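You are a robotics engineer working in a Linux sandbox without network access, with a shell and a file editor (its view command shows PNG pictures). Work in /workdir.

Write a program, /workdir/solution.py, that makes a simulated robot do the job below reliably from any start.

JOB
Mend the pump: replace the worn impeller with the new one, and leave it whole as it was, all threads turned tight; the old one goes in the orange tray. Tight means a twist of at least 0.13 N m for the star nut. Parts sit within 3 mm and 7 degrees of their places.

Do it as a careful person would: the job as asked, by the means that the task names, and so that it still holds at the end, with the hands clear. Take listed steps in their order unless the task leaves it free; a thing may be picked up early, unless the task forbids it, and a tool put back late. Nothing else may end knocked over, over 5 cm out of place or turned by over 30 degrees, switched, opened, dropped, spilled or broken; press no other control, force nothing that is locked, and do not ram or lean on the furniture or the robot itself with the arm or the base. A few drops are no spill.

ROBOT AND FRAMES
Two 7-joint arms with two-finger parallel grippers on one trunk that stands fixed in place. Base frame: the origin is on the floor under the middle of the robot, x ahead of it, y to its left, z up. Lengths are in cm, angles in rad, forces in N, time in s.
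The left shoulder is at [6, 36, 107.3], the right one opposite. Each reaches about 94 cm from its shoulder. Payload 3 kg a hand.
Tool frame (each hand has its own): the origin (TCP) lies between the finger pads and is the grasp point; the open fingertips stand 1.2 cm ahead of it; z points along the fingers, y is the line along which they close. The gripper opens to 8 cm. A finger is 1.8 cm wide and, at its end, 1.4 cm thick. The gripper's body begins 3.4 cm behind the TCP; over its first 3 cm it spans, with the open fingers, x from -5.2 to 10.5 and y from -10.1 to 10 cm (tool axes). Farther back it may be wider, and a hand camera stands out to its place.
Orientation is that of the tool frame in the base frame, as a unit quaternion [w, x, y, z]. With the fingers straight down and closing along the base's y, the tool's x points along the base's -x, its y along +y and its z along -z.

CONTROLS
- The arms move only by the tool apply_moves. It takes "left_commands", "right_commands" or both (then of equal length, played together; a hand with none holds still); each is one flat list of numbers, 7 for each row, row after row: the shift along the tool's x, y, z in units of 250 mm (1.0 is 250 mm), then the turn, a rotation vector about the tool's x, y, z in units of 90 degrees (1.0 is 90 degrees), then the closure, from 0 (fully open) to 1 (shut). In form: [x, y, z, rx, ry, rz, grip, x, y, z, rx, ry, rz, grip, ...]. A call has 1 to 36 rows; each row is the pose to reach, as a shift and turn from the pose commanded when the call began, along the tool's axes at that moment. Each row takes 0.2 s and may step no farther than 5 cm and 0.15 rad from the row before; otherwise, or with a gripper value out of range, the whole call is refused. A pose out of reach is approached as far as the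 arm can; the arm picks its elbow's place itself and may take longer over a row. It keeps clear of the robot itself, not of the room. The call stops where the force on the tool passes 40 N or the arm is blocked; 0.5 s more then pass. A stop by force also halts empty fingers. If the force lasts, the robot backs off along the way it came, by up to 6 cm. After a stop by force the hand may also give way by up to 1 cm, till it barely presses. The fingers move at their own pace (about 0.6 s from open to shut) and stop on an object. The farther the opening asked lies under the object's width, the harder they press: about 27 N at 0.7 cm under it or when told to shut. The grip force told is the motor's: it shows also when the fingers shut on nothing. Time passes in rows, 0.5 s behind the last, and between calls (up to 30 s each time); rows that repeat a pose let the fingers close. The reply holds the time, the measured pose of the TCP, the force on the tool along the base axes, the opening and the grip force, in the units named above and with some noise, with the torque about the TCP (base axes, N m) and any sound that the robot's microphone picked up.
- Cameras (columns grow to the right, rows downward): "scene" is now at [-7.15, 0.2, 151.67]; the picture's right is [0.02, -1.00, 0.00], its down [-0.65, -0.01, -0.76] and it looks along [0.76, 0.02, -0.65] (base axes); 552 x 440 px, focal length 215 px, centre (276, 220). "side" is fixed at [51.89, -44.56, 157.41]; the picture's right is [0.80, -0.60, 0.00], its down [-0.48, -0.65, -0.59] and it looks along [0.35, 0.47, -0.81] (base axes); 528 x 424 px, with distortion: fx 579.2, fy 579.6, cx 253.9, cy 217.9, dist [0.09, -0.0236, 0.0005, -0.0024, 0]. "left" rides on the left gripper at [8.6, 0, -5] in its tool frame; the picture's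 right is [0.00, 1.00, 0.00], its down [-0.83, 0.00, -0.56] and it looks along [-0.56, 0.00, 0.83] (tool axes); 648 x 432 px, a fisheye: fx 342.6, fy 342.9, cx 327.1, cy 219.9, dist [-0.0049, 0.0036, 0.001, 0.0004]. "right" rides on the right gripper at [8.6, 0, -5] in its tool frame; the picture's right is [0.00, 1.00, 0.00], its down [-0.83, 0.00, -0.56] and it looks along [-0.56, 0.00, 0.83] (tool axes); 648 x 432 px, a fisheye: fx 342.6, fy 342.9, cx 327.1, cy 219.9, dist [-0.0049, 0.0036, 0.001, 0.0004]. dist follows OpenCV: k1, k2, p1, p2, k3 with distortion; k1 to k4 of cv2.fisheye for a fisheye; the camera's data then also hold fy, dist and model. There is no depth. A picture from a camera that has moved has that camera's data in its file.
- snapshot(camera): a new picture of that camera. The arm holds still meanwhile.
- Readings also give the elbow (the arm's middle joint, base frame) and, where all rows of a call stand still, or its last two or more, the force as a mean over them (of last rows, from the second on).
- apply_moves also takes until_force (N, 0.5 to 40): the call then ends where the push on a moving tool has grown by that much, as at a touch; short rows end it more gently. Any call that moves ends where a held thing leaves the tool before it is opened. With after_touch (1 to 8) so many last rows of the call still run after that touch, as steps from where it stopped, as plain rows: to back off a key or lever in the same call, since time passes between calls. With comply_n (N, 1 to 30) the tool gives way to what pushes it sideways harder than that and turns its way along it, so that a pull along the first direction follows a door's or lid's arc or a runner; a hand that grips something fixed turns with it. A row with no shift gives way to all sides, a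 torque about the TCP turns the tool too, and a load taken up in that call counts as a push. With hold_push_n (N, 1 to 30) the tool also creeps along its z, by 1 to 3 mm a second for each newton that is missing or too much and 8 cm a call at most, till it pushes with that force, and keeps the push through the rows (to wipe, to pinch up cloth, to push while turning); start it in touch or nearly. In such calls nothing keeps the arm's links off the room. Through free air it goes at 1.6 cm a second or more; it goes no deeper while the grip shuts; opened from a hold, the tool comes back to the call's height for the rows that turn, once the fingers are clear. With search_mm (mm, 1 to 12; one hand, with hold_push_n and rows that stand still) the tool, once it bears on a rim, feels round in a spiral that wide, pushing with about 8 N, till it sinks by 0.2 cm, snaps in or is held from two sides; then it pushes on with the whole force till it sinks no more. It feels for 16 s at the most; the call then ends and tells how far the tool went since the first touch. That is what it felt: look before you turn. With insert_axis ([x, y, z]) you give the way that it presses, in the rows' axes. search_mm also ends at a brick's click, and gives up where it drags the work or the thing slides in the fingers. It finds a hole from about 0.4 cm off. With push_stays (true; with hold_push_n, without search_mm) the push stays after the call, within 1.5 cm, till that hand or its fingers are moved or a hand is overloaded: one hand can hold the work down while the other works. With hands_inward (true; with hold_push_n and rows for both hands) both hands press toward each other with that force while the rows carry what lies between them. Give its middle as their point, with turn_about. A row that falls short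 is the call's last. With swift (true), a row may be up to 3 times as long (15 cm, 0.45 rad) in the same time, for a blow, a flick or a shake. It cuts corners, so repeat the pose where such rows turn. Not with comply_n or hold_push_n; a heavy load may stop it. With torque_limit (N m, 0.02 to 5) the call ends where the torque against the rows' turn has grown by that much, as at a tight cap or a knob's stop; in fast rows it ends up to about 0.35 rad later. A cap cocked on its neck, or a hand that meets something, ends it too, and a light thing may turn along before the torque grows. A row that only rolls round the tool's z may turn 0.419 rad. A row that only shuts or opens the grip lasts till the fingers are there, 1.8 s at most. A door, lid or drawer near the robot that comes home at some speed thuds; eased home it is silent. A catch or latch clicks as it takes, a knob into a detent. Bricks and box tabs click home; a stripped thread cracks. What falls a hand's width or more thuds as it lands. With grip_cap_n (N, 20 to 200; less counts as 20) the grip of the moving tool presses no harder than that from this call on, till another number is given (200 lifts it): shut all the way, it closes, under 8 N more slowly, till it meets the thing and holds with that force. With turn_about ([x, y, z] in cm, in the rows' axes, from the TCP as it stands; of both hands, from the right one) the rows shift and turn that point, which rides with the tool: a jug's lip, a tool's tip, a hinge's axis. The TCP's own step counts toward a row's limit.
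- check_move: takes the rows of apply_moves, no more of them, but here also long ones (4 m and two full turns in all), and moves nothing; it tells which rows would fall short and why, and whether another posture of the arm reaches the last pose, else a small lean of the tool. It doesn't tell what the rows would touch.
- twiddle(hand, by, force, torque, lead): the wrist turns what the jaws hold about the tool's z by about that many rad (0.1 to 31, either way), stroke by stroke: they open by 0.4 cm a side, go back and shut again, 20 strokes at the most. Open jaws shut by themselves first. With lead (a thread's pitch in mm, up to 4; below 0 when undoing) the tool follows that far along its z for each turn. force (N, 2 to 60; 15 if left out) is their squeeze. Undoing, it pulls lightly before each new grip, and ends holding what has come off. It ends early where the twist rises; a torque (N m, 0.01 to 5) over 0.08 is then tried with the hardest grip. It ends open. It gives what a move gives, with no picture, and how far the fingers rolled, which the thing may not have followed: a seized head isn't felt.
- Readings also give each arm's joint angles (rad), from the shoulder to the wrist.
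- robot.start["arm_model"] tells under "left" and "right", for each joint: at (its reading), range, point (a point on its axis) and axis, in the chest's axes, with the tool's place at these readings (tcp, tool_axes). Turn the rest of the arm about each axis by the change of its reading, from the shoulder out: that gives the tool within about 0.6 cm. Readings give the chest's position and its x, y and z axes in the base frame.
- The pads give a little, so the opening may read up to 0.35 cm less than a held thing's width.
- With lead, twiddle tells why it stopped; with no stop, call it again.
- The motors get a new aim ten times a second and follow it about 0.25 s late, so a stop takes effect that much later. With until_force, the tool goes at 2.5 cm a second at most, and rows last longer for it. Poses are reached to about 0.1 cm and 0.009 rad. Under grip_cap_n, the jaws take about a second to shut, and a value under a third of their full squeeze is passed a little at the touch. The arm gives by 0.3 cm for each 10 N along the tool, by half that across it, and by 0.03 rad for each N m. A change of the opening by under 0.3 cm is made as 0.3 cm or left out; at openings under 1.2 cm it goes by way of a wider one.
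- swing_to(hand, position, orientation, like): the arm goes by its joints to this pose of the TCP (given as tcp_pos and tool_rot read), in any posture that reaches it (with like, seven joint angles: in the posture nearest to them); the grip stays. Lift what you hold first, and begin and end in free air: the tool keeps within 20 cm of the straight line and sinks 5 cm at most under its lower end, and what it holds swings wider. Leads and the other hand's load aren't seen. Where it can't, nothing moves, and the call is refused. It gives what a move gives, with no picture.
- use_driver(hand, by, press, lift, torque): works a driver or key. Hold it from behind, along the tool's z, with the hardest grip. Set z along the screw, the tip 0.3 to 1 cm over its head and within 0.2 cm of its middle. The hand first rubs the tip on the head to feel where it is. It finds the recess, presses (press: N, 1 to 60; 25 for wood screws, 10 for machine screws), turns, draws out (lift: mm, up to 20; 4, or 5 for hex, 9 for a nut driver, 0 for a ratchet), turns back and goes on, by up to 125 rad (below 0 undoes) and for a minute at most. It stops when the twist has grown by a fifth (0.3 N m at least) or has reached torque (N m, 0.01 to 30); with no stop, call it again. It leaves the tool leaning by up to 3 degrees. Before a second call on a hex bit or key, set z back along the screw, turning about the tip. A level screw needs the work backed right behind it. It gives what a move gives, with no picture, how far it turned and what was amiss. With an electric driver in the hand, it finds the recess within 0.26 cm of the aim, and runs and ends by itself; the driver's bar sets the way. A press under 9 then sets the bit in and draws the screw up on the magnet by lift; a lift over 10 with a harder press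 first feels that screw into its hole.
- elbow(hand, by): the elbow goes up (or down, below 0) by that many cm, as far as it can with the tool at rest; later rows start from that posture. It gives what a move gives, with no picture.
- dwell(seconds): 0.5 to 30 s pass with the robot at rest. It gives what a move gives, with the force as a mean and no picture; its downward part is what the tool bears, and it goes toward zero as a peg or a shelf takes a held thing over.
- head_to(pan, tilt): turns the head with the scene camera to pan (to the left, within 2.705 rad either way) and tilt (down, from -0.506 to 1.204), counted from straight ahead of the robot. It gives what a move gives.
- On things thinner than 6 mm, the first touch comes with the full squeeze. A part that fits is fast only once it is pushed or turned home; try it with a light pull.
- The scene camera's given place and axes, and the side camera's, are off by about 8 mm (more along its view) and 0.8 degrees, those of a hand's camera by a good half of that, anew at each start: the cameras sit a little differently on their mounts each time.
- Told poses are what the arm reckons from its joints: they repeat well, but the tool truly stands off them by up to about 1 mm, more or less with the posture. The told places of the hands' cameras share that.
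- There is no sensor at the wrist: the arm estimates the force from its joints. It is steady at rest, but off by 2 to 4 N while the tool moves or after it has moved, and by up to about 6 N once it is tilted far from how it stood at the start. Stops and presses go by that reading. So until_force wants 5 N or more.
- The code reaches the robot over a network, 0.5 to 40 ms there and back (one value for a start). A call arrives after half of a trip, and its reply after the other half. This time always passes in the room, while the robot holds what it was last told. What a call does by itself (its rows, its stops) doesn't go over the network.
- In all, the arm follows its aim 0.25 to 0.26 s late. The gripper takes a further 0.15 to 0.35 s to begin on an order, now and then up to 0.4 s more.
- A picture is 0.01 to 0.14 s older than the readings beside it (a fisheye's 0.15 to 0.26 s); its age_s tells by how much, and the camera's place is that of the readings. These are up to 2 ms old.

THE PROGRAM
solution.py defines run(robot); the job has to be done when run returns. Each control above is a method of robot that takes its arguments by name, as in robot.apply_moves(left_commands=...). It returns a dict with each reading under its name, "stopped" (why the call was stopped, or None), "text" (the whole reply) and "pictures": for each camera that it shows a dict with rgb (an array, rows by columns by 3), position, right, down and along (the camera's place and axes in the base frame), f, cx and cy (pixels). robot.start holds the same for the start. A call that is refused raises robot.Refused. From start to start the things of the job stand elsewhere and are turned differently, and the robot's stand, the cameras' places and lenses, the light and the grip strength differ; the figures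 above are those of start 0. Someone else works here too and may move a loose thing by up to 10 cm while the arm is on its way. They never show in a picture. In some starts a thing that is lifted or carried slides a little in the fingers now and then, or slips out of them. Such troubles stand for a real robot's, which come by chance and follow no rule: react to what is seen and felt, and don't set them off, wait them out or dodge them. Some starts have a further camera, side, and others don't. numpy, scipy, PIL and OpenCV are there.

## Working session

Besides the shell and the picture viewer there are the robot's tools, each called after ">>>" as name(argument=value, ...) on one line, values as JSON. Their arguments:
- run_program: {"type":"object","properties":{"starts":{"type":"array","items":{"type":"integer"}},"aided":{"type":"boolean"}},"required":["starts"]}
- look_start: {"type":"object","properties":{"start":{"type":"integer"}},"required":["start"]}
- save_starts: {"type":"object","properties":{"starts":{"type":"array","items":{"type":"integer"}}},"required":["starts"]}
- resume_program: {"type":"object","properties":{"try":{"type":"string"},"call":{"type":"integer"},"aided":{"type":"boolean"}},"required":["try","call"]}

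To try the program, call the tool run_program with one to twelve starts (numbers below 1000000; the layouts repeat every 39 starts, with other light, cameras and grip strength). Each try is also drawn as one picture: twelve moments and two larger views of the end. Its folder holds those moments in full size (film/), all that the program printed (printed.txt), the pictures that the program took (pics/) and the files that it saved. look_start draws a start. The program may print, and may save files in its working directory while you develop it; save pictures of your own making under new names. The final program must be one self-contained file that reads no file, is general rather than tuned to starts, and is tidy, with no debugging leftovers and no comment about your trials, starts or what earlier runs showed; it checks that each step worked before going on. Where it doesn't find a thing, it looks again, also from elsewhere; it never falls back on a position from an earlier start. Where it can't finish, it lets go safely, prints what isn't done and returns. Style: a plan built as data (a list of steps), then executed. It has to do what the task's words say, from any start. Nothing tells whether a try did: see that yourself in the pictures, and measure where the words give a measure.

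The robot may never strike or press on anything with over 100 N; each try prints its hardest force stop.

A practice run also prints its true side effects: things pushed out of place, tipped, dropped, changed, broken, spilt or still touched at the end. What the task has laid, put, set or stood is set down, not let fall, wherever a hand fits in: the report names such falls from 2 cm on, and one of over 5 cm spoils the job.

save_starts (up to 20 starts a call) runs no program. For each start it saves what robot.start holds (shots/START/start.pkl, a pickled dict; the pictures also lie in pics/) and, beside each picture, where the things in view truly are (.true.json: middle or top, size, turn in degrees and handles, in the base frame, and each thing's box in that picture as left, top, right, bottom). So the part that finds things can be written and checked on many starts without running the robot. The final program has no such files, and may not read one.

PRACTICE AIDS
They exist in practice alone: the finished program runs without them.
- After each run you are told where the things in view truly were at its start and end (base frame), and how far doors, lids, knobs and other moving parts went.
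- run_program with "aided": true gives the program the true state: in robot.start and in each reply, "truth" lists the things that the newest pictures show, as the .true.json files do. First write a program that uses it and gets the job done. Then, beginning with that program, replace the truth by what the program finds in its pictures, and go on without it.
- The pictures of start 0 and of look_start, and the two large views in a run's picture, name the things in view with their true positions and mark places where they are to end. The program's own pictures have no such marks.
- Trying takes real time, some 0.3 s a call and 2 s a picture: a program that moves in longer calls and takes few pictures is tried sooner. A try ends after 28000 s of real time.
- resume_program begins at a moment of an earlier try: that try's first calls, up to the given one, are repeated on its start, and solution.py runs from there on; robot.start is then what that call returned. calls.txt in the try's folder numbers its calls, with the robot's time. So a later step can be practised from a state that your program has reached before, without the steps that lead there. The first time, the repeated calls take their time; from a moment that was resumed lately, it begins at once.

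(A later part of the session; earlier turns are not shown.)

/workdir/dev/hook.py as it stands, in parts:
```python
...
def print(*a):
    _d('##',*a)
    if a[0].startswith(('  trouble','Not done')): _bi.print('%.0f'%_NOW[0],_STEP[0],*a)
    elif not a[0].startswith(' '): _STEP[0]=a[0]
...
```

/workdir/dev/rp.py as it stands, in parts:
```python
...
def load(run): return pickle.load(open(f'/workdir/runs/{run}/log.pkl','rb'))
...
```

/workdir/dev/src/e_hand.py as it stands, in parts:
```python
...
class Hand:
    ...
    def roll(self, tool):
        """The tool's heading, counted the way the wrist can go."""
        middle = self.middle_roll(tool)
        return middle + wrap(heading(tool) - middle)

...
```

>>> run_program(starts=[39,42,64,51,57,41,44,46,49,56], aided=true)

```text
start 39: the program ran to its end; ended at 1194 s after 500 calls; force stops 0; side effects: none; picture: runs/017_start39/film.png
truly, at the start (base frame, cm): new impeller middle [79.4, 12.8, 76.1], turned -102.0 degrees; pump housing middle [76.5, 1.0, 82.0], turned -90.0 degrees; impeller keeper middle [77.0, 1.0, 82.4], turned -90.0 degrees; star nut middle [81.2, 1.0, 83.1], turned -90.0 degrees; star nut middle [74.6, 4.4, 83.1], turned -90.0 degrees; star nut middle [74.6, -2.4, 83.1], turned -90.0 degrees; pump scrap top [81.5, -18.5, 75.5], turned -90.0 degrees; drain pump motor middle [77.1, 1.0, 79.2], turned -90.0 degrees; pump job board middle [74.5, 1.0, 75.5], turned -90.0 degrees
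truly, at the end (base frame, cm): new impeller middle [77.0, 1.1, 80.7], turned -104.0 degrees; pump housing middle [76.5, 1.0, 82.0], turned -91.0 degrees; impeller keeper middle [77.0, 1.1, 82.4], turned -93.0 degrees; star nut middle [81.2, 1.0, 83.1], turned 169.0 degrees; star nut middle [74.6, 4.5, 83.1], turned -53.0 degrees; star nut middle [74.5, -2.4, 83.1], turned 105.0 degrees; worn impeller middle [81.9, -18.4, 76.5], turned -78.0 degrees; pump scrap top [81.5, -18.4, 75.5], turned -90.0 degrees
787 screw on star nut 2   trouble: the hand has no way to get there
end t=1194 real=2335 cpu=90 rss=206

start 42: the program ran to its end; ended at 2143 s after 1030 calls; force stops 0; side effects: none; picture: runs/017_start42/film.png
truly, at the start (base frame, cm): new impeller middle [68.7, 10.6, 76.1], turned -138.0 degrees; pump housing middle [81.5, 11.0, 82.0], turned -90.0 degrees; star nut middle [86.2, 11.0, 83.1], turned -90.0 degrees; star nut middle [79.6, 14.4, 83.1], turned -90.0 degrees; star nut middle [79.6, 7.6, 83.1], turned -90.0 degrees; pump scrap top [85.8, -1.5, 75.5], turned -67.0 degrees; orange tray middle [85.8, -1.5, 76.3], turned -67.0 degrees; drain pump motor middle [82.1, 11.0, 79.2], turned -90.0 degrees; pump job board middle [79.5, 11.0, 75.5], turned -90.0 degrees
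truly, at the end (base frame, cm): new impeller middle [82.0, 11.1, 80.7], turned -97.0 degrees; pump housing middle [81.5, 11.1, 82.0], turned -91.0 degrees; impeller keeper middle [81.9, 11.1, 82.4], turned -95.0 degrees; star nut middle [86.1, 11.1, 83.1], turned 45.0 degrees; star nut middle [79.6, 14.6, 83.1], turned -82.0 degrees; star nut middle [79.5, 7.7, 83.1], turned -88.0 degrees; worn impeller middle [83.9, 0.1, 76.5], turned -53.0 degrees; pump scrap top [85.7, -1.4, 75.5], turned -67.0 degrees
513 put the worn impeller in the tray   trouble: the hand has no way to get there
546 put the worn impeller in the tray   trouble: the hand has no way to get there
577 put the worn impeller in the tray   trouble: the hand has no way to get there
613 put the worn impeller in the tray   trouble: the hand has no way to get there
1198 screw on star nut 3   trouble: the nut does not come to bear
1415 tighten star nut 1   trouble: the nut does not come tight
1605 tighten star nut 2   trouble: the nut does not come tight
1722 tighten star nut 2   trouble: the nut does not come tight
1832 tighten star nut 2   trouble: the nut does not come tight
1928 tighten star nut 2   trouble: the nut does not come tight
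2009 tighten star nut 2   trouble: the nut does not come tight
end t=2143 real=4755 cpu=121 rss=203

start 64: the program ran to its end; ended at 2572 s after 1196 calls; force stops 0; side effects: none; picture: runs/017_start64/film.png
truly, at the start (base frame, cm): new impeller middle [69.8, -6.1, 76.1], turned 142.0 degrees; pump housing middle [81.5, 11.0, 82.0], turned -90.0 degrees; star nut middle [86.2, 11.0, 83.1], turned -90.0 degrees; star nut middle [79.6, 14.4, 83.1], turned -90.0 degrees; star nut middle [79.6, 7.5, 83.1], turned -90.0 degrees; pump scrap top [86.5, -8.5, 75.5], turned -90.0 degrees; orange tray middle [86.5, -8.5, 76.3], turned -90.0 degrees
truly, at the end (base frame, cm): new impeller middle [81.9, 10.9, 80.7], turned -161.0 degrees; pump housing middle [81.4, 10.8, 82.0], turned -91.0 degrees; impeller keeper middle [81.9, 10.9, 82.4], turned -97.0 degrees; star nut middle [86.1, 10.8, 83.1], turned -115.0 degrees; star nut middle [79.5, 14.3, 83.1], turned -137.0 degrees; star nut middle [79.4, 7.4, 83.1], turned -74.0 degrees; worn impeller middle [86.7, -8.6, 76.5], turned -83.0 degrees; pump scrap top [86.3, -8.6, 75.5], turned -90.0 degrees
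733 screw on star nut 1   trouble: the nut has not gone down
863 screw on star nut 2   trouble: the nut has not gone down
972 screw on star nut 3   trouble: the nut has not gone down
1229 tighten star nut 1   trouble: the nut does not come tight
1325 tighten star nut 1   trouble: the nut does not come tight
1487 tighten star nut 1   trouble: the nut does not come tight
1764 tighten star nut 2   trouble: the nut does not come tight
1936 tighten star nut 3   trouble: the nut does not come tight
2073 tighten star nut 3   trouble: the nut does not come tight
2240 tighten star nut 3   trouble: the nut does not come tight
2495 tighten star nut 3   trouble: the nut does not come tight
end t=2572 real=5634 cpu=120 rss=222

start 51: the program ran to its end; ended at 1221 s after 517 calls; force stops 0; side effects: none; picture: runs/017_start51/film.png
truly, at the start (base frame, cm): new impeller middle [71.5, -1.2, 76.1], turned 100.0 degrees; pump housing middle [81.5, 11.0, 82.0], turned -90.0 degrees; star nut middle [86.2, 11.0, 83.1], turned -90.0 degrees; star nut middle [79.6, 14.4, 83.1], turned -90.0 degrees; star nut middle [79.6, 7.5, 83.1], turned -90.0 degrees; pump scrap top [87.1, -4.4, 75.5], turned 10.0 degrees
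truly, at the end (base frame, cm): new impeller middle [82.0, 10.9, 80.7], turned 129.0 degrees; pump housing middle [81.6, 10.9, 82.0], turned -91.0 degrees; impeller keeper middle [82.0, 10.9, 82.4], turned -93.0 degrees; star nut middle [86.2, 10.9, 83.1], turned -108.0 degrees; star nut middle [79.7, 14.4, 83.1], turned -75.0 degrees; star nut middle [79.6, 7.5, 83.1], turned -79.0 degrees; worn impeller middle [85.1, -4.8, 76.5], turned -121.0 degrees; pump scrap top [87.1, -4.5, 75.5], turned 10.0 degrees
429 take off star nut 3   trouble: the star nut does not come off
638 put the worn impeller in the tray   trouble: the worn impeller is not where it was
end t=1221 real=2413 cpu=94 rss=204

start 57: the program ran to its end; ended at 1284 s after 600 calls; force stops 0; side effects: none; picture: runs/017_start57/film.png
truly, at the start (base frame, cm): new impeller middle [71.6, -18.8, 76.1], turned -134.0 degrees; pump housing middle [76.5, 1.0, 82.0], turned -90.0 degrees; star nut middle [81.2, 1.0, 83.1], turned -90.0 degrees; star nut middle [74.6, 4.4, 83.1], turned -90.0 degrees; star nut middle [74.6, -2.5, 83.1], turned -90.0 degrees; pump scrap top [83.0, -14.0, 75.5], turned 132.0 degrees; drain pump motor middle [77.1, 1.0, 79.2], turned -90.0 degrees; pump job board middle [74.5, 1.0, 75.5], turned -90.0 degrees
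truly, at the end (base frame, cm): new impeller middle [77.0, 0.9, 80.7], turned -172.0 degrees; pump housing middle [76.6, 0.9, 82.0], turned -91.0 degrees; star nut middle [75.3, 12.6, 75.8], turned 32.0 degrees; star nut middle [74.6, 4.4, 83.1], turned -66.0 degrees; star nut middle [74.6, -2.5, 83.1], turned -125.0 degrees; worn impeller middle [83.2, -13.9, 76.5], turned -84.0 degrees; pump scrap top [83.0, -14.0, 75.5], turned 132.0 degrees
651 put on the housing   trouble: the housing is not home
708 put on the housing   trouble: the housing does not go on
751 put on the housing   trouble: the pump does not look as it should
773 screw on star nut 1   trouble: the star nut has slid in the fingers
929 screw on star nut 2   trouble: the star nut has slid in the fingers
964 screw on star nut 2   trouble: the star nut has slid in the fingers
1114 screw on star nut 3   trouble: the pump does not look as it should
1147 screw on star nut 3   trouble: the pump does not look as it should
1177 screw on star nut 3   trouble: the star nut has slipped out of the fingers
1197 screw on star nut 3   trouble: the pump does not look as it should
1230 screw on star nut 3   trouble: the pump does not look as it should
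1263 screw on star nut 3   trouble: the pump does not look as it should
1263 screw on star nut 3 Not done: screw on star nut 3; tighten star nut 1; tighten star nut 2; tighten star nut 3; check the work
end t=1284 real=2516 cpu=111 rss=212

start 41: the program ran to its end; ended at 2278 s after 1102 calls; force stops 0; side effects: none; picture: runs/017_start41/film.png
truly, at the start (base frame, cm): new impeller middle [67.3, -1.2, 76.1], turned -179.0 degrees; pump housing middle [76.5, 11.0, 82.0], turned -90.0 degrees; star nut middle [81.2, 11.0, 83.1], turned -90.0 degrees; star nut middle [74.6, 14.4, 83.1], turned -90.0 degrees; star nut middle [74.6, 7.5, 83.1], turned -90.0 degrees; pump scrap top [81.7, -4.3, 75.5], turned -55.0 degrees; drain pump motor middle [77.1, 11.0, 79.2], turned -90.0 degrees; pump job board middle [74.5, 11.0, 75.5], turned -90.0 degrees; orange tray middle [81.7, -4.3, 76.3], turned -55.0 degrees
truly, at the end (base frame, cm): new impeller middle [77.1, 10.9, 80.7], turned -134.0 degrees; pump housing middle [76.7, 11.0, 82.0], turned -91.0 degrees; star nut middle [81.3, 10.9, 83.1], turned -45.0 degrees; star nut middle [74.7, 14.4, 83.1], turned -93.0 degrees; star nut middle [74.6, 7.5, 83.1], turned 46.0 degrees; worn impeller middle [80.8, -5.1, 76.5], turned -51.0 degrees; pump scrap top [81.8, -4.3, 75.5], turned -55.0 degrees
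550 press on the keeper   trouble: the keeper has slid in the fingers
586 press on the keeper   trouble: the keeper has slid in the fingers
1155 tighten star nut 1   trouble: the nut does not come tight
1240 tighten star nut 1   trouble: the nut does not come tight
1346 tighten star nut 1   trouble: the nut does not come tight
1512 tighten star nut 2   trouble: the nut does not come tight
1695 tighten star nut 2   trouble: the nut does not come tight
1824 tighten star nut 2   trouble: the nut does not come tight
1989 tighten star nut 2   trouble: the nut does not come tight
2122 tighten star nut 2   trouble: the nut does not come tight
2270 tighten star nut 2   trouble: the nut does not come tight
2270 tighten star nut 2 Not done: tighten star nut 2; tighten star nut 3; check the work
end t=2278 real=5012 cpu=100 rss=207

start 44: the program ran to its end; ended at 1423 s after 661 calls; force stops 1, the hardest at 40 N; side effects: none; picture: runs/017_start44/film.png
truly, at the start (base frame, cm): new impeller middle [68.6, 12.3, 76.1], turned -88.0 degrees; pump housing middle [81.5, 21.0, 82.0], turned -90.0 degrees; star nut middle [86.2, 21.0, 83.1], turned -90.0 degrees; star nut middle [79.6, 24.4, 83.1], turned -90.0 degrees; star nut middle [79.6, 17.6, 83.1], turned -90.0 degrees; pump scrap top [87.3, 6.3, 75.5], turned -127.0 degrees
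truly, at the end (base frame, cm): new impeller middle [82.1, 20.9, 80.7], turned -67.0 degrees; pump housing middle [81.7, 21.0, 82.0], turned -91.0 degrees; impeller keeper middle [82.1, 21.0, 82.4], turned -89.0 degrees; star nut middle [86.3, 20.9, 83.1], turned -72.0 degrees; star nut middle [79.7, 24.4, 83.1], turned -75.0 degrees; star nut middle [79.7, 17.6, 83.1], turned 58.0 degrees; worn impeller middle [85.4, 5.4, 76.5], turned -38.0 degrees; pump scrap top [87.4, 6.3, 75.5], turned -127.0 degrees
661 screw on star nut 1   trouble: the nut has not gone down
1054 tighten star nut 1   trouble: the nut does not come tight
1264 tighten star nut 2   trouble: the nut does not come tight
end t=1423 real=2970 cpu=87 rss=206

start 46: the program ran to its end; ended at 2284 s after 1150 calls; force stops 0; side effects: none; picture: runs/017_start46/film.png
truly, at the start (base frame, cm): new impeller middle [71.2, 2.3, 76.1], turned 99.0 degrees; pump housing middle [76.5, 11.0, 82.0], turned -90.0 degrees; star nut middle [81.2, 11.0, 83.1], turned -90.0 degrees; star nut middle [74.6, 14.4, 83.1], turned -90.0 degrees; star nut middle [74.6, 7.6, 83.1], turned -90.0 degrees; pump scrap top [81.5, -8.5, 75.5], turned -90.0 degrees; drain pump motor middle [77.1, 11.0, 79.2], turned -90.0 degrees; pump job board middle [74.5, 11.0, 75.5], turned -90.0 degrees
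truly, at the end (base frame, cm): new impeller middle [76.9, 11.1, 80.7], turned 113.0 degrees; pump housing middle [76.5, 11.1, 82.0], turned -91.0 degrees; star nut middle [81.1, 11.0, 83.1], turned -47.0 degrees; star nut middle [74.5, 14.5, 83.1], turned -91.0 degrees; star nut middle [74.5, 7.7, 83.1], turned 18.0 degrees; worn impeller middle [80.8, -6.2, 76.5], turned -60.0 degrees; pump scrap top [81.4, -8.4, 75.5], turned -90.0 degrees
1067 tighten star nut 1   trouble: the nut does not come tight
1161 tighten star nut 1   trouble: the nut does not come tight
1313 tighten star nut 1   trouble: the nut does not come tight
1416 tighten star nut 1   trouble: the nut does not come tight
1692 tighten star nut 2   trouble: the nut does not come tight
1831 tighten star nut 2   trouble: the nut does not come tight
1945 tighten star nut 2   trouble: the nut does not come tight
2040 tighten star nut 2   trouble: the nut does not come tight
2162 tighten star nut 2   trouble: the nut does not come tight
2276 tighten star nut 2   trouble: the nut does not come tight
2276 tighten star nut 2 Not done: tighten star nut 2; tighten star nut 3; check the work
end t=2284 real=4970 cpu=92 rss=205

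start 49: the program ran to its end; ended at 1918 s after 1031 calls; force stops 0; side effects: none; picture: runs/017_start49/film.png
truly, at the start (base frame, cm): new impeller middle [63.1, 4.9, 76.1], turned 41.0 degrees; pump housing middle [76.5, 11.0, 82.0], turned -90.0 degrees; impeller keeper middle [77.0, 11.0, 82.4], turned -90.0 degrees; star nut middle [81.2, 11.0, 83.1], turned -90.0 degrees; star nut middle [74.6, 14.4, 83.1], turned -90.0 degrees; star nut middle [74.6, 7.5, 83.1], turned -90.0 degrees; pump scrap top [83.1, -3.4, 75.5], turned 141.0 degrees; orange tray middle [83.1, -3.4, 76.3], turned 141.0 degrees; drain pump motor middle [77.1, 11.0, 79.2], turned -90.0 degrees; pump job board middle [74.5, 11.0, 75.5], turned -90.0 degrees
truly, at the end (base frame, cm): new impeller middle [77.1, 11.0, 80.7], turned 82.0 degrees; pump housing middle [76.7, 11.0, 82.0], turned -91.0 degrees; impeller keeper middle [77.1, 11.0, 82.4], turned -93.0 degrees; star nut middle [81.3, 11.0, 83.1], turned -61.0 degrees; star nut middle [74.7, 14.5, 83.1], turned -70.0 degrees; star nut middle [74.7, 7.6, 83.1], turned -79.0 degrees; worn impeller middle [81.6, -2.2, 76.5], turned -60.0 degrees; pump scrap top [83.2, -3.4, 75.5], turned 141.0 degrees
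745 screw on star nut 2   trouble: the nut has not gone down
983 tighten star nut 1   trouble: the nut does not come tight
1096 tighten star nut 1   trouble: the nut does not come tight
1306 tighten star nut 2   trouble: the nut does not come tight
1389 tighten star nut 2   trouble: the nut does not come tight
1489 tighten star nut 2   trouble: the nut does not come tight
1595 tighten star nut 2   trouble: the nut does not come tight
1822 tighten star nut 3   trouble: the nut does not come tight
end t=1918 real=4398 cpu=99 rss=204

start 56: the program ran to its end; ended at 709 s after 310 calls; force stops 0; side effects: none; picture: runs/017_start56/film.png
truly, at the start (base frame, cm): new impeller middle [69.7, -8.3, 76.1], turned -131.0 degrees; pump housing middle [81.5, 11.0, 82.0], turned -90.0 degrees; impeller keeper middle [82.0, 11.0, 82.4], turned -90.0 degrees; star nut middle [86.2, 11.0, 83.1], turned -90.0 degrees; star nut middle [79.6, 14.4, 83.1], turned -90.0 degrees; star nut middle [79.6, 7.5, 83.1], turned -90.0 degrees; pump scrap top [87.7, 0.6, 75.5], turned -3.0 degrees; drain pump motor middle [82.1, 11.0, 79.2], turned -90.0 degrees; orange tray middle [87.7, 0.6, 76.3], turned -3.0 degrees; pump job board middle [79.5, 11.0, 75.5], turned -90.0 degrees
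truly, at the end (base frame, cm): new impeller middle [69.7, -8.3, 76.1], turned -131.0 degrees; pump housing middle [81.2, 28.8, 77.4], turned -90.0 degrees; impeller keeper middle [69.7, 10.9, 75.8], turned -90.0 degrees; star nut middle [69.6, 17.0, 75.8], turned 172.0 degrees; star nut middle [75.8, 21.4, 75.8], turned -30.0 degrees; star nut middle [81.8, 21.4, 75.8], turned 16.0 degrees; worn impeller middle [71.0, 0.5, 76.1], turned -111.0 degrees; pump scrap top [87.7, 0.6, 75.5], turned -3.0 degrees
527 put the worn impeller in the tray   trouble: neither hand can take the worn impeller there
560 put the worn impeller in the tray   trouble: neither hand can take the worn impeller there
595 put the worn impeller in the tray   trouble: neither hand can take the worn impeller there
628 put the worn impeller in the tray   trouble: neither hand can take the worn impeller there
663 put the worn impeller in the tray   trouble: neither hand can take the worn impeller there
696 put the worn impeller in the tray   trouble: neither hand can take the worn impeller there
696 put the worn impeller in the tray Not done: put the worn impeller in the tray; put on the new impeller; press on the keeper; put on the housing; screw on star nut 1; screw on star nut 2; screw on star nut 3; tighten star nut 1; tighten star nut 2; tighten star nut 3; check the work
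end t=709 real=1343 cpu=91 rss=192
```

```bash
cd /workdir; cat > dev/f.sh <<'EOF'
#!/bin/bash
# f.sh run from to [grep -v pattern]
awk -v a=$2 -v b=$3 '$1>=a && $1<=b' /workdir/runs/$1/debug.txt | sed 's/ lean 0//; s/stopped in row \([0-9]*\) ([a-z]* hand): the force on the tool changed.*/STOP\1/; s/stopped in row \([0-9]*\) ([a-z]* hand): the torque grew.*/TORQUE\1/; s/{.swift.: True, .torque_limit.: 0.3}/SW/; s/{.until_force.: \([0-9]*\)}/UF\1/' | grep -vE "${4:- pic }" | cut -c1-${5:-150}
EOF
chmod +x dev/f.sh; cat > /tmp/t.py <<'EOF'
import pickle,sys,numpy as np,math
from scipy.spatial.transform import Rotation as R
run,a,b=sys.argv[1],float(sys.argv[2]),float(sys.argv[3])
L=pickle.load(open(f'/workdir/runs/{run}/log.pkl','rb'))['log']
for i,e in enumerate(L,1):
    if a<=e['t']<=b and 'left_torque' in e:
        M=R.from_quat(np.roll(e['left_tool_rot'],-1)).as_matrix()
        n=len(e['kw']['left_commands'])//7 if 'kw' in e and 'left_commands' in e['kw'] else 0
        print(i,'%.0f'%e['t'],e['name'][:5],'n%d'%n,'yaw %.0f'%math.degrees(math.atan2(-M[0,1],M[1,1])),'gap',e['left_finger_gap'],'gf',e['left_grasp_force'],'Tz',e['left_torque'][2],(e.get('stopped') or '')[:18], [(round(t['centre'][2],2),t['yaw']) for t in e['truth'] or [] if t['name']=='star nut'] if e['name']=='snapshot' else '')
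EOF
python3 /tmp/t.py 017_start46 925 1070
```

```text
367 925 apply n3 yaw 35 gap 2.42 gf 0.1 Tz 0.09  
368 935 apply n30 yaw 36 gap 2.46 gf 0.0 Tz 0.1  
369 936 apply n3 yaw 35 gap 2.46 gf 0.0 Tz 0.05  
370 944 apply n30 yaw -13 gap 1.96 gf 21.5 Tz 0.14 stopped in row 24  
371 946 apply n1 yaw -14 gap 2.46 gf 0.1 Tz 0.01  
372 947 apply n4 yaw -14 gap 2.46 gf 0.1 Tz -0.03  
374 951 apply n11 yaw -72 gap 2.85 gf 0.0 Tz 0.06  
375 952 apply n1 yaw -72 gap 2.85 gf 0.1 Tz 0.05  
377 954 apply n3 yaw -72 gap 2.85 gf 0.0 Tz 0.08  
378 955 apply n1 yaw -72 gap 2.46 gf 0.1 Tz 0.08  
379 956 apply n3 yaw -72 gap 2.46 gf 0.0 Tz 0.04  
380 958 apply n7 yaw -72 gap 2.46 gf 0.0 Tz 0.07  
381 959 apply n4 yaw -81 gap 2.46 gf 0.0 Tz 0.13  
382 960 apply n1 yaw -82 gap 2.0 gf 24.0 Tz 0.06  
383 962 apply n8 yaw -101 gap 1.96 gf 23.9 Tz 0.22  
384 963 dwell n0 yaw -101 gap 1.96 gf 23.9 Tz 0.1  
385 965 apply n1 yaw -101 gap 2.46 gf 0.1 Tz 0.07  
386 966 dwell n0 yaw -101 gap 2.46 gf 0.1 Tz 0.08  
387 968 apply n6 yaw -72 gap 2.46 gf 0.0 Tz 0.01  
388 973 apply n30 yaw -76 gap 2.0 gf 20.4 Tz 0.1 stopped in row 12  
389 974 apply n1 yaw -76 gap 2.39 gf 0.0 Tz -0.05  
390 976 apply n5 yaw -96 gap 2.39 gf 0.2 Tz 0.06  
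391 977 apply n1 yaw -96 gap 1.98 gf 24.3 Tz 0.05  
392 979 apply n8 yaw -115 gap 2.0 gf 23.5 Tz 0.11  
393 980 dwell n0 yaw -116 gap 2.0 gf 24.2 Tz 0.05  
394 981 apply n1 yaw -116 gap 2.39 gf 0.1 Tz -0.01  
395 982 dwell n0 yaw -116 gap 2.39 gf 0.1 Tz -0.02  
396 983 apply n3 yaw -110 gap 2.39 gf 0.1 Tz -0.06  
397 984 apply n1 yaw -110 gap 1.96 gf 24.0 Tz 0.05  
398 986 apply n8 yaw -130 gap 2.0 gf 23.7 Tz 0.12  
399 987 dwell n0 yaw -130 gap 2.0 gf 24.0 Tz 0.02  
400 988 apply n1 yaw -130 gap 2.42 gf 0.1 Tz 0.04  
401 990 dwell n0 yaw -130 gap 2.42 gf 0.1 Tz 0.04  
402 992 apply n10 yaw -72 gap 2.42 gf 0.1 Tz -0.01  
403 994 apply n30 yaw -125 gap 2.02 gf 24.5 Tz 0.03 stopped in row 4 ( 
404 995 apply n1 yaw -125 gap 2.42 gf 0.1 Tz 0.06  
405 997 apply n8 yaw -82 gap 2.42 gf 0.0 Tz 0.06  
406 998 apply n1 yaw -82 gap 2.0 gf 24.0 Tz 0.08  
407 1000 apply n8 yaw -102 gap 1.98 gf 24.2 Tz 0.12  
408 1001 dwell n0 yaw -102 gap 1.96 gf 23.7 Tz 0.06  
409 1003 apply n1 yaw -102 gap 2.46 gf 0.1 Tz 0.11  
410 1004 dwell n0 yaw -102 gap 2.46 gf 0.0 Tz 0.11  
411 1006 apply n7 yaw -72 gap 2.46 gf 0.1 Tz 0.2  
412 1014 apply n30 yaw -72 gap 2.46 gf 0.0 Tz 0.09  
413 1015 apply n3 yaw -72 gap 2.46 gf 0.1 Tz 0.05  
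414 1023 apply n30 yaw -115 gap 1.98 gf 23.7 Tz 0.21 stopped in row 24  
415 1024 apply n1 yaw -115 gap 2.46 gf 0.1 Tz 0.05  
416 1026 apply n5 yaw -96 gap 2.46 gf 0.1 Tz 0.05  
417 1027 apply n1 yaw -96 gap 2.02 gf 24.0 Tz 0.05  
418 1029 apply n8 yaw -116 gap 1.98 gf 24.3 Tz 0.19  
419 1030 dwell n0 yaw -116 gap 1.98 gf 23.4 Tz 0.11  
420 1031 apply n1 yaw -116 gap 2.46 gf 0.2 Tz 0.01  
421 1032 dwell n0 yaw -116 gap 2.46 gf 0.0 Tz 0.03  
422 1033 apply n3 yaw -111 gap 2.46 gf 0.1 Tz 0.11  
423 1034 apply n1 yaw -111 gap 1.96 gf 24.0 Tz 0.16  
424 1036 apply n8 yaw -130 gap 2.02 gf 23.9 Tz 0.05  
425 1037 dwell n0 yaw -130 gap 2.02 gf 24.2 Tz -0.03  
426 1038 apply n1 yaw -130 gap 2.42 gf 0.0 Tz -0.06  
427 1039 dwell n0 yaw -130 gap 2.42 gf 0.1 Tz -0.07  
428 1042 apply n10 yaw -72 gap 2.42 gf 0.1 Tz 0.01  
429 1044 apply n30 yaw -118 gap 1.98 gf 23.9 Tz 0.37 stopped in row 4 ( 
430 1045 apply n1 yaw -118 gap 2.46 gf 0.1 Tz 0.15  
431 1046 apply n7 yaw -81 gap 2.46 gf 0.0 Tz 0.2  
432 1048 apply n1 yaw -81 gap 1.96 gf 24.2 Tz 0.24  
433 1050 apply n8 yaw -101 gap 2.0 gf 24.0 Tz 0.18  
434 1051 dwell n0 yaw -101 gap 2.0 gf 23.6 Tz 0.11  
435 1052 apply n1 yaw -101 gap 2.42 gf 0.2 Tz 0.1  
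436 1053 dwell n0 yaw -101 gap 2.42 gf 0.1 Tz 0.1  
437 1054 apply n6 yaw -72 gap 2.42 gf 0.1 Tz 0.06  
438 1057 apply n30 yaw -152 gap 1.96 gf 23.8 Tz 0.16 stopped in row 5 ( 
439 1058 apply n1 yaw -152 gap 2.46 gf 0.1 Tz 0.11  
440 1061 apply n10 yaw -96 gap 2.46 gf 0.0 Tz 0.12  
441 1062 apply n1 yaw -96 gap 2.02 gf 24.1 Tz 0.1  
442 1064 apply n8 yaw -116 gap 1.96 gf 23.9 Tz 0.25  
443 1065 dwell n0 yaw -116 gap 1.96 gf 23.7 Tz 0.23  
444 1066 apply n1 yaw -116 gap 2.46 gf 0.0 Tz 0.1  
445 1067 dwell n0 yaw -116 gap 2.46 gf 0.1 Tz 0.11  
446 1068 apply n3 yaw -116 gap 2.46 gf 0.0 Tz -0.03  
```

```bash
cd /workdir && sed -i "s/ if e\['name'\]=='snapshot' else ''//; s/(round(t\['centre'\]\[2\],2),t\['yaw'\])/int(t['yaw'])/" /tmp/t.py && python3 /tmp/t.py 017_start46 935 1070 | cut -c1-100 | awk '!/dwell/' | head -60; grep -l twiddle runs/0*/solution.py | head; grep -h -i -m6 "fingers rolled\|rolled" runs/00*/printed.txt runs/01[0-5]*/printed.txt | cut -c1-400 | head -20
```

```text
368 935 apply n30 yaw 36 gap 2.46 gf 0.0 Tz 0.1  [-46, -64, 52]
369 936 apply n3 yaw 35 gap 2.46 gf 0.0 Tz 0.05  [-46, -64, 52]
370 944 apply n30 yaw -13 gap 1.96 gf 21.5 Tz 0.14 stopped in row 24  [-47, -64, 52]
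371 946 apply n1 yaw -14 gap 2.46 gf 0.1 Tz 0.01  [-47, -64, 52]
372 947 apply n4 yaw -14 gap 2.46 gf 0.1 Tz -0.03  [-47, -64, 52]
374 951 apply n11 yaw -72 gap 2.85 gf 0.0 Tz 0.06  [-47, -64, 52]
375 952 apply n1 yaw -72 gap 2.85 gf 0.1 Tz 0.05  [-47, -64, 52]
377 954 apply n3 yaw -72 gap 2.85 gf 0.0 Tz 0.08  [-47, -64, 52]
378 955 apply n1 yaw -72 gap 2.46 gf 0.1 Tz 0.08  [-47, -64, 52]
379 956 apply n3 yaw -72 gap 2.46 gf 0.0 Tz 0.04  [-47, -64, 52]
380 958 apply n7 yaw -72 gap 2.46 gf 0.0 Tz 0.07  [-47, -64, 52]
381 959 apply n4 yaw -81 gap 2.46 gf 0.0 Tz 0.13  [-47, -64, 52]
382 960 apply n1 yaw -82 gap 2.0 gf 24.0 Tz 0.06  [-47, -64, 52]
383 962 apply n8 yaw -101 gap 1.96 gf 23.9 Tz 0.22  [-47, -64, 45]
385 965 apply n1 yaw -101 gap 2.46 gf 0.1 Tz 0.07  [-47, -64, 44]
387 968 apply n6 yaw -72 gap 2.46 gf 0.0 Tz 0.01  [-47, -64, 44]
388 973 apply n30 yaw -76 gap 2.0 gf 20.4 Tz 0.1 stopped in row 12  [-47, -64, 41]
389 974 apply n1 yaw -76 gap 2.39 gf 0.0 Tz -0.05  [-47, -64, 41]
390 976 apply n5 yaw -96 gap 2.39 gf 0.2 Tz 0.06  [-47, -64, 41]
391 977 apply n1 yaw -96 gap 1.98 gf 24.3 Tz 0.05  [-47, -64, 41]
392 979 apply n8 yaw -115 gap 2.0 gf 23.5 Tz 0.11  [-47, -64, 38]
394 981 apply n1 yaw -116 gap 2.39 gf 0.1 Tz -0.01  [-47, -64, 38]
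396 983 apply n3 yaw -110 gap 2.39 gf 0.1 Tz -0.06  [-47, -64, 38]
397 984 apply n1 yaw -110 gap 1.96 gf 24.0 Tz 0.05  [-47, -64, 38]
398 986 apply n8 yaw -130 gap 2.0 gf 23.7 Tz 0.12  [-47, -64, 38]
400 988 apply n1 yaw -130 gap 2.42 gf 0.1 Tz 0.04  [-47, -64, 38]
402 992 apply n10 yaw -72 gap 2.42 gf 0.1 Tz -0.01  [-47, -64, 38]
403 994 apply n30 yaw -125 gap 2.02 gf 24.5 Tz 0.03 stopped in row 4 ( [-47, -63, 38]
404 995 apply n1 yaw -125 gap 2.42 gf 0.1 Tz 0.06  [-47, -63, 38]
405 997 apply n8 yaw -82 gap 2.42 gf 0.0 Tz 0.06  [-47, -63, 38]
406 998 apply n1 yaw -82 gap 2.0 gf 24.0 Tz 0.08  [-47, -63, 38]
407 1000 apply n8 yaw -102 gap 1.98 gf 24.2 Tz 0.12  [-47, -64, 37]
409 1003 apply n1 yaw -102 gap 2.46 gf 0.1 Tz 0.11  [-47, -64, 37]
411 1006 apply n7 yaw -72 gap 2.46 gf 0.1 Tz 0.2  [-47, -64, 37]
412 1014 apply n30 yaw -72 gap 2.46 gf 0.0 Tz 0.09  [-47, -64, 33]
413 1015 apply n3 yaw -72 gap 2.46 gf 0.1 Tz 0.05  [-47, -64, 33]
414 1023 apply n30 yaw -115 gap 1.98 gf 23.7 Tz 0.21 stopped in row 24  [-47, -64, 33]
415 1024 apply n1 yaw -115 gap 2.46 gf 0.1 Tz 0.05  [-47, -64, 33]
416 1026 apply n5 yaw -96 gap 2.46 gf 0.1 Tz 0.05  [-47, -64, 33]
417 1027 apply n1 yaw -96 gap 2.02 gf 24.0 Tz 0.05  [-47, -64, 33]
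418 1029 apply n8 yaw -116 gap 1.98 gf 24.3 Tz 0.19  [-47, -64, 33]
420 1031 apply n1 yaw -116 gap 2.46 gf 0.2 Tz 0.01  [-47, -64, 32]
422 1033 apply n3 yaw -111 gap 2.46 gf 0.1 Tz 0.11  [-47, -64, 32]
423 1034 apply n1 yaw -111 gap 1.96 gf 24.0 Tz 0.16  [-47, -64, 32]
424 1036 apply n8 yaw -130 gap 2.02 gf 23.9 Tz 0.05  [-47, -64, 32]
426 1038 apply n1 yaw -130 gap 2.42 gf 0.0 Tz -0.06  [-47, -64, 32]
428 1042 apply n10 yaw -72 gap 2.42 gf 0.1 Tz 0.01  [-47, -64, 32]
429 1044 apply n30 yaw -118 gap 1.98 gf 23.9 Tz 0.37 stopped in row 4 ( [-47, -64, 31]
430 1045 apply n1 yaw -118 gap 2.46 gf 0.1 Tz 0.15  [-47, -64, 31]
431 1046 apply n7 yaw -81 gap 2.46 gf 0.0 Tz 0.2  [-47, -64, 31]
432 1048 apply n1 yaw -81 gap 1.96 gf 24.2 Tz 0.24  [-47, -64, 31]
433 1050 apply n8 yaw -101 gap 2.0 gf 24.0 Tz 0.18  [-47, -64, 30]
435 1052 apply n1 yaw -101 gap 2.42 gf 0.2 Tz 0.1  [-47, -64, 30]
437 1054 apply n6 yaw -72 gap 2.42 gf 0.1 Tz 0.06  [-47, -64, 30]
438 1057 apply n30 yaw -152 gap 1.96 gf 23.8 Tz 0.16 stopped in row 5 ( [-47, -64, 30]
439 1058 apply n1 yaw -152 gap 2.46 gf 0.1 Tz 0.11  [-47, -64, 30]
440 1061 apply n10 yaw -96 gap 2.46 gf 0.0 Tz 0.12  [-47, -64, 30]
441 1062 apply n1 yaw -96 gap 2.02 gf 24.1 Tz 0.1  [-47, -64, 30]
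442 1064 apply n8 yaw -116 gap 1.96 gf 23.9 Tz 0.25  [-47, -64, 30]
444 1066 apply n1 yaw -116 gap 2.46 gf 0.0 Tz 0.1  [-47, -64, 29]
runs/005_start0/solution.py
runs/006_start0/solution.py
runs/014_start1/solution.py
['time_s: 11.8', 'left_tcp_pos: [74.81, 4.39, 85.34]', 'left_tool_rot: [0.007, -0.256, 0.967, -0.014]', 'left_force: [0.3, 2.2, 0.8]', 'left_mean force: [0.36, 2.14, 0.85]', 'left_torque: [-0.1, -0.09, -0.02]', 'left_finger_gap: 0.1', 'left_grasp_force: 0.0', 'left_joint angles: [0.328, 0.908, 0.145, 1.26, -0.124, 0.953, 1.005]', 'left_elbow: [33.98, 25.21, 120.31]', 'stops so far: 1, the hardest 
['time_s: 13.9', 'left_tcp_pos: [74.82, 4.39, 85.34]', 'left_tool_rot: [0.007, -0.256, 0.967, -0.014]', 'left_force: [0.4, 2.2, 0.9]', 'left_mean force: [0.37, 2.13, 0.85]', 'left_torque: [-0.09, -0.1, -0.03]', 'left_finger_gap: 0.1', 'left_grasp_force: 0.2', 'left_joint angles: [0.328, 0.908, 0.145, 1.26, -0.124, 0.953, 1.005]', 'left_elbow: [33.98, 25.21, 120.31]', 'stops so far: 1, the hardest 
['time_s: 16.0', 'left_tcp_pos: [74.82, 4.39, 85.34]', 'left_tool_rot: [0.007, -0.256, 0.967, -0.014]', 'left_force: [0.4, 2.1, 0.9]', 'left_mean force: [0.37, 2.15, 0.86]', 'left_torque: [-0.09, -0.12, -0.01]', 'left_finger_gap: 0.1', 'left_grasp_force: 0.0', 'left_joint angles: [0.328, 0.908, 0.145, 1.26, -0.124, 0.953, 1.005]', 'left_elbow: [33.98, 25.21, 120.31]', 'stops so far: 1, the hardest
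['time_s: 18.1', 'left_tcp_pos: [74.82, 4.39, 85.34]', 'left_tool_rot: [0.007, -0.256, 0.967, -0.014]', 'left_force: [0.3, 2.1, 0.8]', 'left_mean force: [0.37, 2.14, 0.85]', 'left_torque: [-0.1, -0.09, -0.01]', 'left_finger_gap: 0.1', 'left_grasp_force: 0.0', 'left_joint angles: [0.328, 0.908, 0.145, 1.26, -0.124, 0.953, 1.005]', 'left_elbow: [33.98, 25.21, 120.31]', 'stops so far: 1, the hardest 
['time_s: 20.3', 'left_tcp_pos: [74.82, 4.39, 85.34]', 'left_tool_rot: [0.007, -0.256, 0.967, -0.014]', 'left_force: [0.4, 2.1, 0.9]', 'left_mean force: [0.38, 2.13, 0.85]', 'left_torque: [-0.09, -0.11, -0.01]', 'left_finger_gap: 0.1', 'left_grasp_force: 0.1', 'left_joint angles: [0.328, 0.908, 0.145, 1.26, -0.124, 0.953, 1.005]', 'left_elbow: [33.98, 25.21, 120.31]', 'stops so far: 1, the hardest
['time_s: 22.4', 'left_tcp_pos: [74.82, 4.39, 85.34]', 'left_tool_rot: [0.007, -0.256, 0.967, -0.014]', 'left_force: [0.4, 2.2, 0.9]', 'left_mean force: [0.4, 2.14, 0.85]', 'left_torque: [-0.1, -0.1, -0.02]', 'left_finger_gap: 0.1', 'left_grasp_force: 0.0', 'left_joint angles: [0.328, 0.908, 0.145, 1.26, -0.124, 0.953, 1.005]', 'left_elbow: [33.98, 25.21, 120.31]', 'stops so far: 1, the hardest at
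['fingers rolled: -1.047', 'strokes: 1']
['fingers rolled: -1.047', 'strokes: 1']
['fingers rolled: -3.142', 'strokes: 4']
['fingers rolled: -3.142', 'strokes: 4']
['fingers rolled: -3.142', 'strokes: 2']
['fingers rolled: -3.142', 'strokes: 2']
['stops so far: 1, the hardest at 40 N', 'fingers rolled: 0.017', 'strokes: 2']
['stops so far: 1, the hardest at 40 N', 'fingers rolled: 0.506', 'strokes: 1']
['stops so far: 1, the hardest at 40 N', 'fingers rolled: 0.506', 'strokes: 1']
```

```bash
cd /workdir && ls runs/ | tr '\n' ' '; echo; grep -n -i -B1 -A6 "twiddle" runs/014_start1/solution.py | cut -c1-260 | head -50; grep -v "^   rt" runs/014_start1/printed.txt | cut -c1-210 | tail -48
```

```text
003_start0 004_start0 005_start0 006_start0 007_start2 008_start12 009_start12 010_start12 011_start17 011_start3 011_start38 011_start5 012_start1 012_start15 012_start18 012_start2 012_start3 012_start5 013_start1 014_start1 015_start18 016_start0 016_start1 016_start25 016_start3 017_start39 017_start41 017_start42 017_start44 017_start46 017_start49 017_start51 017_start56 017_start57 017_start64 
125-            for t in (0.15,0.25,0.4):
126:                L.go(n,down(d(mid+10)),hold=1); L.last=robot.twiddle(hand='left',by=0.5,force=20,torque=t,lead=0.8); L.say('twiddle %s'%t); print(extra(L.last)); tr(L.last,N)
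127-        else:
128-            for t in ((0.2,0.3,0.45,0.7,1.0,2.0) if k==0 else (0.3,0.3,0.3,0.3)):
129-                L.go(n,down(d(mid+20)),hold=1); L.jaw(0); L.last=robot.dwell(seconds=1); L.say('before')
130-                L.go(n,down(d(mid-20)),turn=0.04,torque_limit=t); L.say('tq %s yaw %.1f'%(t,yawof(L.R)-mid-20)); print(extra(L.last)); tr(L.last,N)
131-                L.last=robot.dwell(seconds=1); L.say('after'); L.jaw(2.45)
132-        L.go(L.p+[0,0,4]); snap('nut%d done'%k)
['stops so far: 1, the hardest at 40 N', 'fingers rolled: 0.506', 'strokes: 1']
twiddle 0.4 t 823.0 p [74.65, 19.43, 83.85] z [0.001, -0.006, -1.0] F [-0.5, 2.3, -0.9] T [-0.25, -0.24, -0.02] gap 3.23 gf 0.0 stop None
['stops so far: 1, the hardest at 40 N', 'fingers rolled: 0.506', 'strokes: 1']
grip t 831.5 p [66.06, 42.98, 76.52] z [-0.004, -0.0, -1.0] F [-1.7, 0.4, 1.0] T [-0.06, -0.37, 0.02] gap 2.0 gf 39.2 stop None
nut touch t 841.9 p [81.28, 15.92, 84.65] z [0.001, 0.003, -1.0] F [-1.4, -0.5, 1.7] T [0.03, -0.11, 0.13] gap 2.0 gf 39.5 stop stopped in row 7 (left hand): the force on the tool changed by as much as was aske
strokes 0 t 844.9 p [81.27, 15.94, 84.6] z [0.004, -0.0, -1.0] F [-1.5, 0.6, 0.7] T [0.07, -0.21, 0.0] gap 2.42 gf 0.1 stop None
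['stops so far: 1, the hardest at 40 N']
strokes 1 t 848.7 p [81.22, 16.04, 84.66] z [-0.002, 0.005, -1.0] F [-4.1, 1.4, -2.1] T [0.04, -0.55, 0.06] gap 2.42 gf 0.2 stop None
['stops so far: 1, the hardest at 40 N']
strokes 2 t 853.2 p [81.2, 15.97, 84.7] z [0.004, 0.002, -1.0] F [-2.8, 0.4, 2.8] T [0.08, -0.47, 0.01] gap 2.49 gf 0.0 stop None
['stops so far: 1, the hardest at 40 N']
strokes 3 t 863.3 p [81.26, 16.03, 84.65] z [0.002, -0.005, -1.0] F [-1.1, 0.7, 0.5] T [-0.07, -0.01, 0.14] gap 2.49 gf 0.1 stop None
['stops so far: 1, the hardest at 40 N']
strokes 4 t 874.7 p [81.18, 15.94, 84.43] z [-0.003, -0.003, -1.0] F [-2.8, -0.4, 0.9] T [0.02, -0.46, 0.11] gap 2.49 gf 0.1 stop None
['stops so far: 1, the hardest at 40 N']
strokes 5 t 886.1 p [81.21, 15.91, 84.44] z [-0.004, 0.0, -1.0] F [-1.9, -1.5, -1.6] T [0.4, -0.18, 0.05] gap 2.49 gf 0.0 stop None
['stops so far: 1, the hardest at 40 N']
strokes 6 t 897.0 p [81.27, 16.1, 84.42] z [0.006, 0.001, -1.0] F [-2.3, 1.5, 0.7] T [-0.09, -0.31, 0.12] gap 2.46 gf 0.1 stop None
['stops so far: 1, the hardest at 40 N']
strokes 7 t 907.1 p [81.17, 15.93, 84.36] z [-0.006, -0.001, -1.0] F [-0.5, 2.1, -0.9] T [-0.06, 0.03, -0.05] gap 2.49 gf 0.2 stop None
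['stops so far: 1, the hardest at 40 N']
strokes 8 t 918.0 p [81.28, 16.0, 84.37] z [0.002, 0.001, -1.0] F [-1.4, -0.2, 1.2] T [-0.16, -0.2, 0.14] gap 2.46 gf 0.0 stop None
['stops so far: 1, the hardest at 40 N']
strokes 9 t 928.7 p [81.11, 15.95, 84.15] z [0.0, 0.004, -1.0] F [-1.1, 0.2, -0.3] T [0.01, -0.17, 0.01] gap 2.46 gf 0.0 stop None
['stops so far: 1, the hardest at 40 N']
strokes 10 t 931.0 p [81.33, 16.06, 84.2] z [0.001, 0.002, -1.0] F [-1.8, 0.6, 0.0] T [0.14, -0.12, 0.01] gap 2.0 gf 32.6 stop stopped in row 4 (left hand): the torque grew by the amount asked; the commanded po
['stops so far: 1, the hardest at 40 N']
dwell t 932.6 p [81.34, 16.03, 84.2] z [0.001, 0.004, -1.0] F [-1.3, 1.6, 0.0] T [0.18, -0.08, 0.04] gap 1.98 gf 32.1 stop None
dwell t 934.2 p [81.34, 16.02, 84.2] z [0.001, 0.004, -1.0] F [-1.3, 1.5, 0.0] T [0.18, -0.08, 0.04] gap 1.98 gf 31.7 stop None
dwell t 935.7 p [81.34, 16.01, 84.2] z [0.0, 0.006, -1.0] F [-1.1, 1.5, -0.1] T [0.19, -0.1, 0.0] gap 1.98 gf 31.8 stop None
dwell open t 938.4 p [81.33, 15.96, 84.22] z [0.002, 0.007, -1.0] F [-1.2, -0.9, 0.2] T [0.12, -0.17, 0.01] gap 2.49 gf 0.1 stop None
dwell open t 939.9 p [81.33, 15.96, 84.22] z [0.002, 0.007, -1.0] F [-1.3, -0.9, 0.2] T [0.11, -0.18, 0.01] gap 2.49 gf 0.0 stop None
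before t 943.7 p [81.22, 15.96, 83.84] z [0.0, -0.002, -1.0] F [-1.9, 0.6, 0.4] T [-0.01, -0.02, -0.11] gap 2.0 gf 39.3 stop None
tq 0.3 yaw -2.2 t 944.7 p [81.23, 15.96, 83.84] z [0.001, -0.004, -1.0] F [-2.9, 0.5, -0.2] T [0.21, -0.28, 0.03] gap 2.0 gf 38.9 stop stopped in row 3 (left hand): the torque grew by the amount asked; the comm
['stops so far: 1, the hardest at 40 N']
after t 946.2 p [81.23, 15.96, 83.84] z [0.001, -0.004, -1.0] F [-2.9, 1.9, -0.2] T [0.22, -0.29, 0.13] gap 2.0 gf 39.6 stop None
before t 951.3 p [81.28, 15.99, 83.85] z [0.001, 0.006, -1.0] F [0.6, -1.0, -0.3] T [0.17, -0.04, -0.03] gap 2.0 gf 39.1 stop None
tq 0.3 yaw -3.2 t 952.4 p [81.21, 15.93, 83.86] z [0.002, -0.002, -1.0] F [-2.2, 2.0, 1.8] T [-0.34, 0.13, -0.05] gap 2.0 gf 38.7 stop stopped in row 3 (left hand): the torque grew by the amount asked; the comm
['stops so far: 1, the hardest at 40 N']
after t 953.9 p [81.21, 15.93, 83.86] z [0.002, -0.002, -1.0] F [-2.6, 2.3, 1.3] T [-0.32, 0.13, 0.0] gap 2.0 gf 39.2 stop None
before t 959.0 p [81.22, 15.94, 83.87] z [0.002, -0.002, -1.0] F [-0.7, -0.2, 1.3] T [-0.08, -0.14, 0.0] gap 2.0 gf 38.9 stop None
tq 0.3 yaw -4.6 t 960.2 p [81.23, 15.94, 83.87] z [0.002, 0.0, -1.0] F [-0.1, 0.7, 0.2] T [-0.05, 0.06, -0.09] gap 2.0 gf 38.9 stop stopped in row 3 (left hand): the torque grew by the amount asked; the command
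['stops so far: 1, the hardest at 40 N']
after t 961.8 p [81.23, 15.94, 83.87] z [0.002, 0.0, -1.0] F [-0.5, 1.3, 0.2] T [-0.07, 0.07, 0.0] gap 2.0 gf 39.0 stop None
before t 967.0 p [81.24, 15.96, 83.86] z [0.002, 0.0, -1.0] F [-0.4, 1.3, 0.8] T [-0.27, -0.08, 0.09] gap 2.0 gf 39.2 stop None
tq 0.3 yaw -1.2 t 968.0 p [81.25, 15.96, 83.86] z [0.002, 0.0, -1.0] F [-1.4, 1.2, 1.7] T [-0.28, -0.24, -0.24] gap 2.0 gf 39.3 stop stopped in row 3 (left hand): the torque grew by the amount asked; the comman
['stops so far: 1, the hardest at 40 N']
after t 969.5 p [81.25, 15.97, 83.86] z [0.002, 0.0, -1.0] F [-1.2, 2.3, 1.2] T [-0.2, -0.27, -0.11] gap 2.0 gf 39.1 stop None
```

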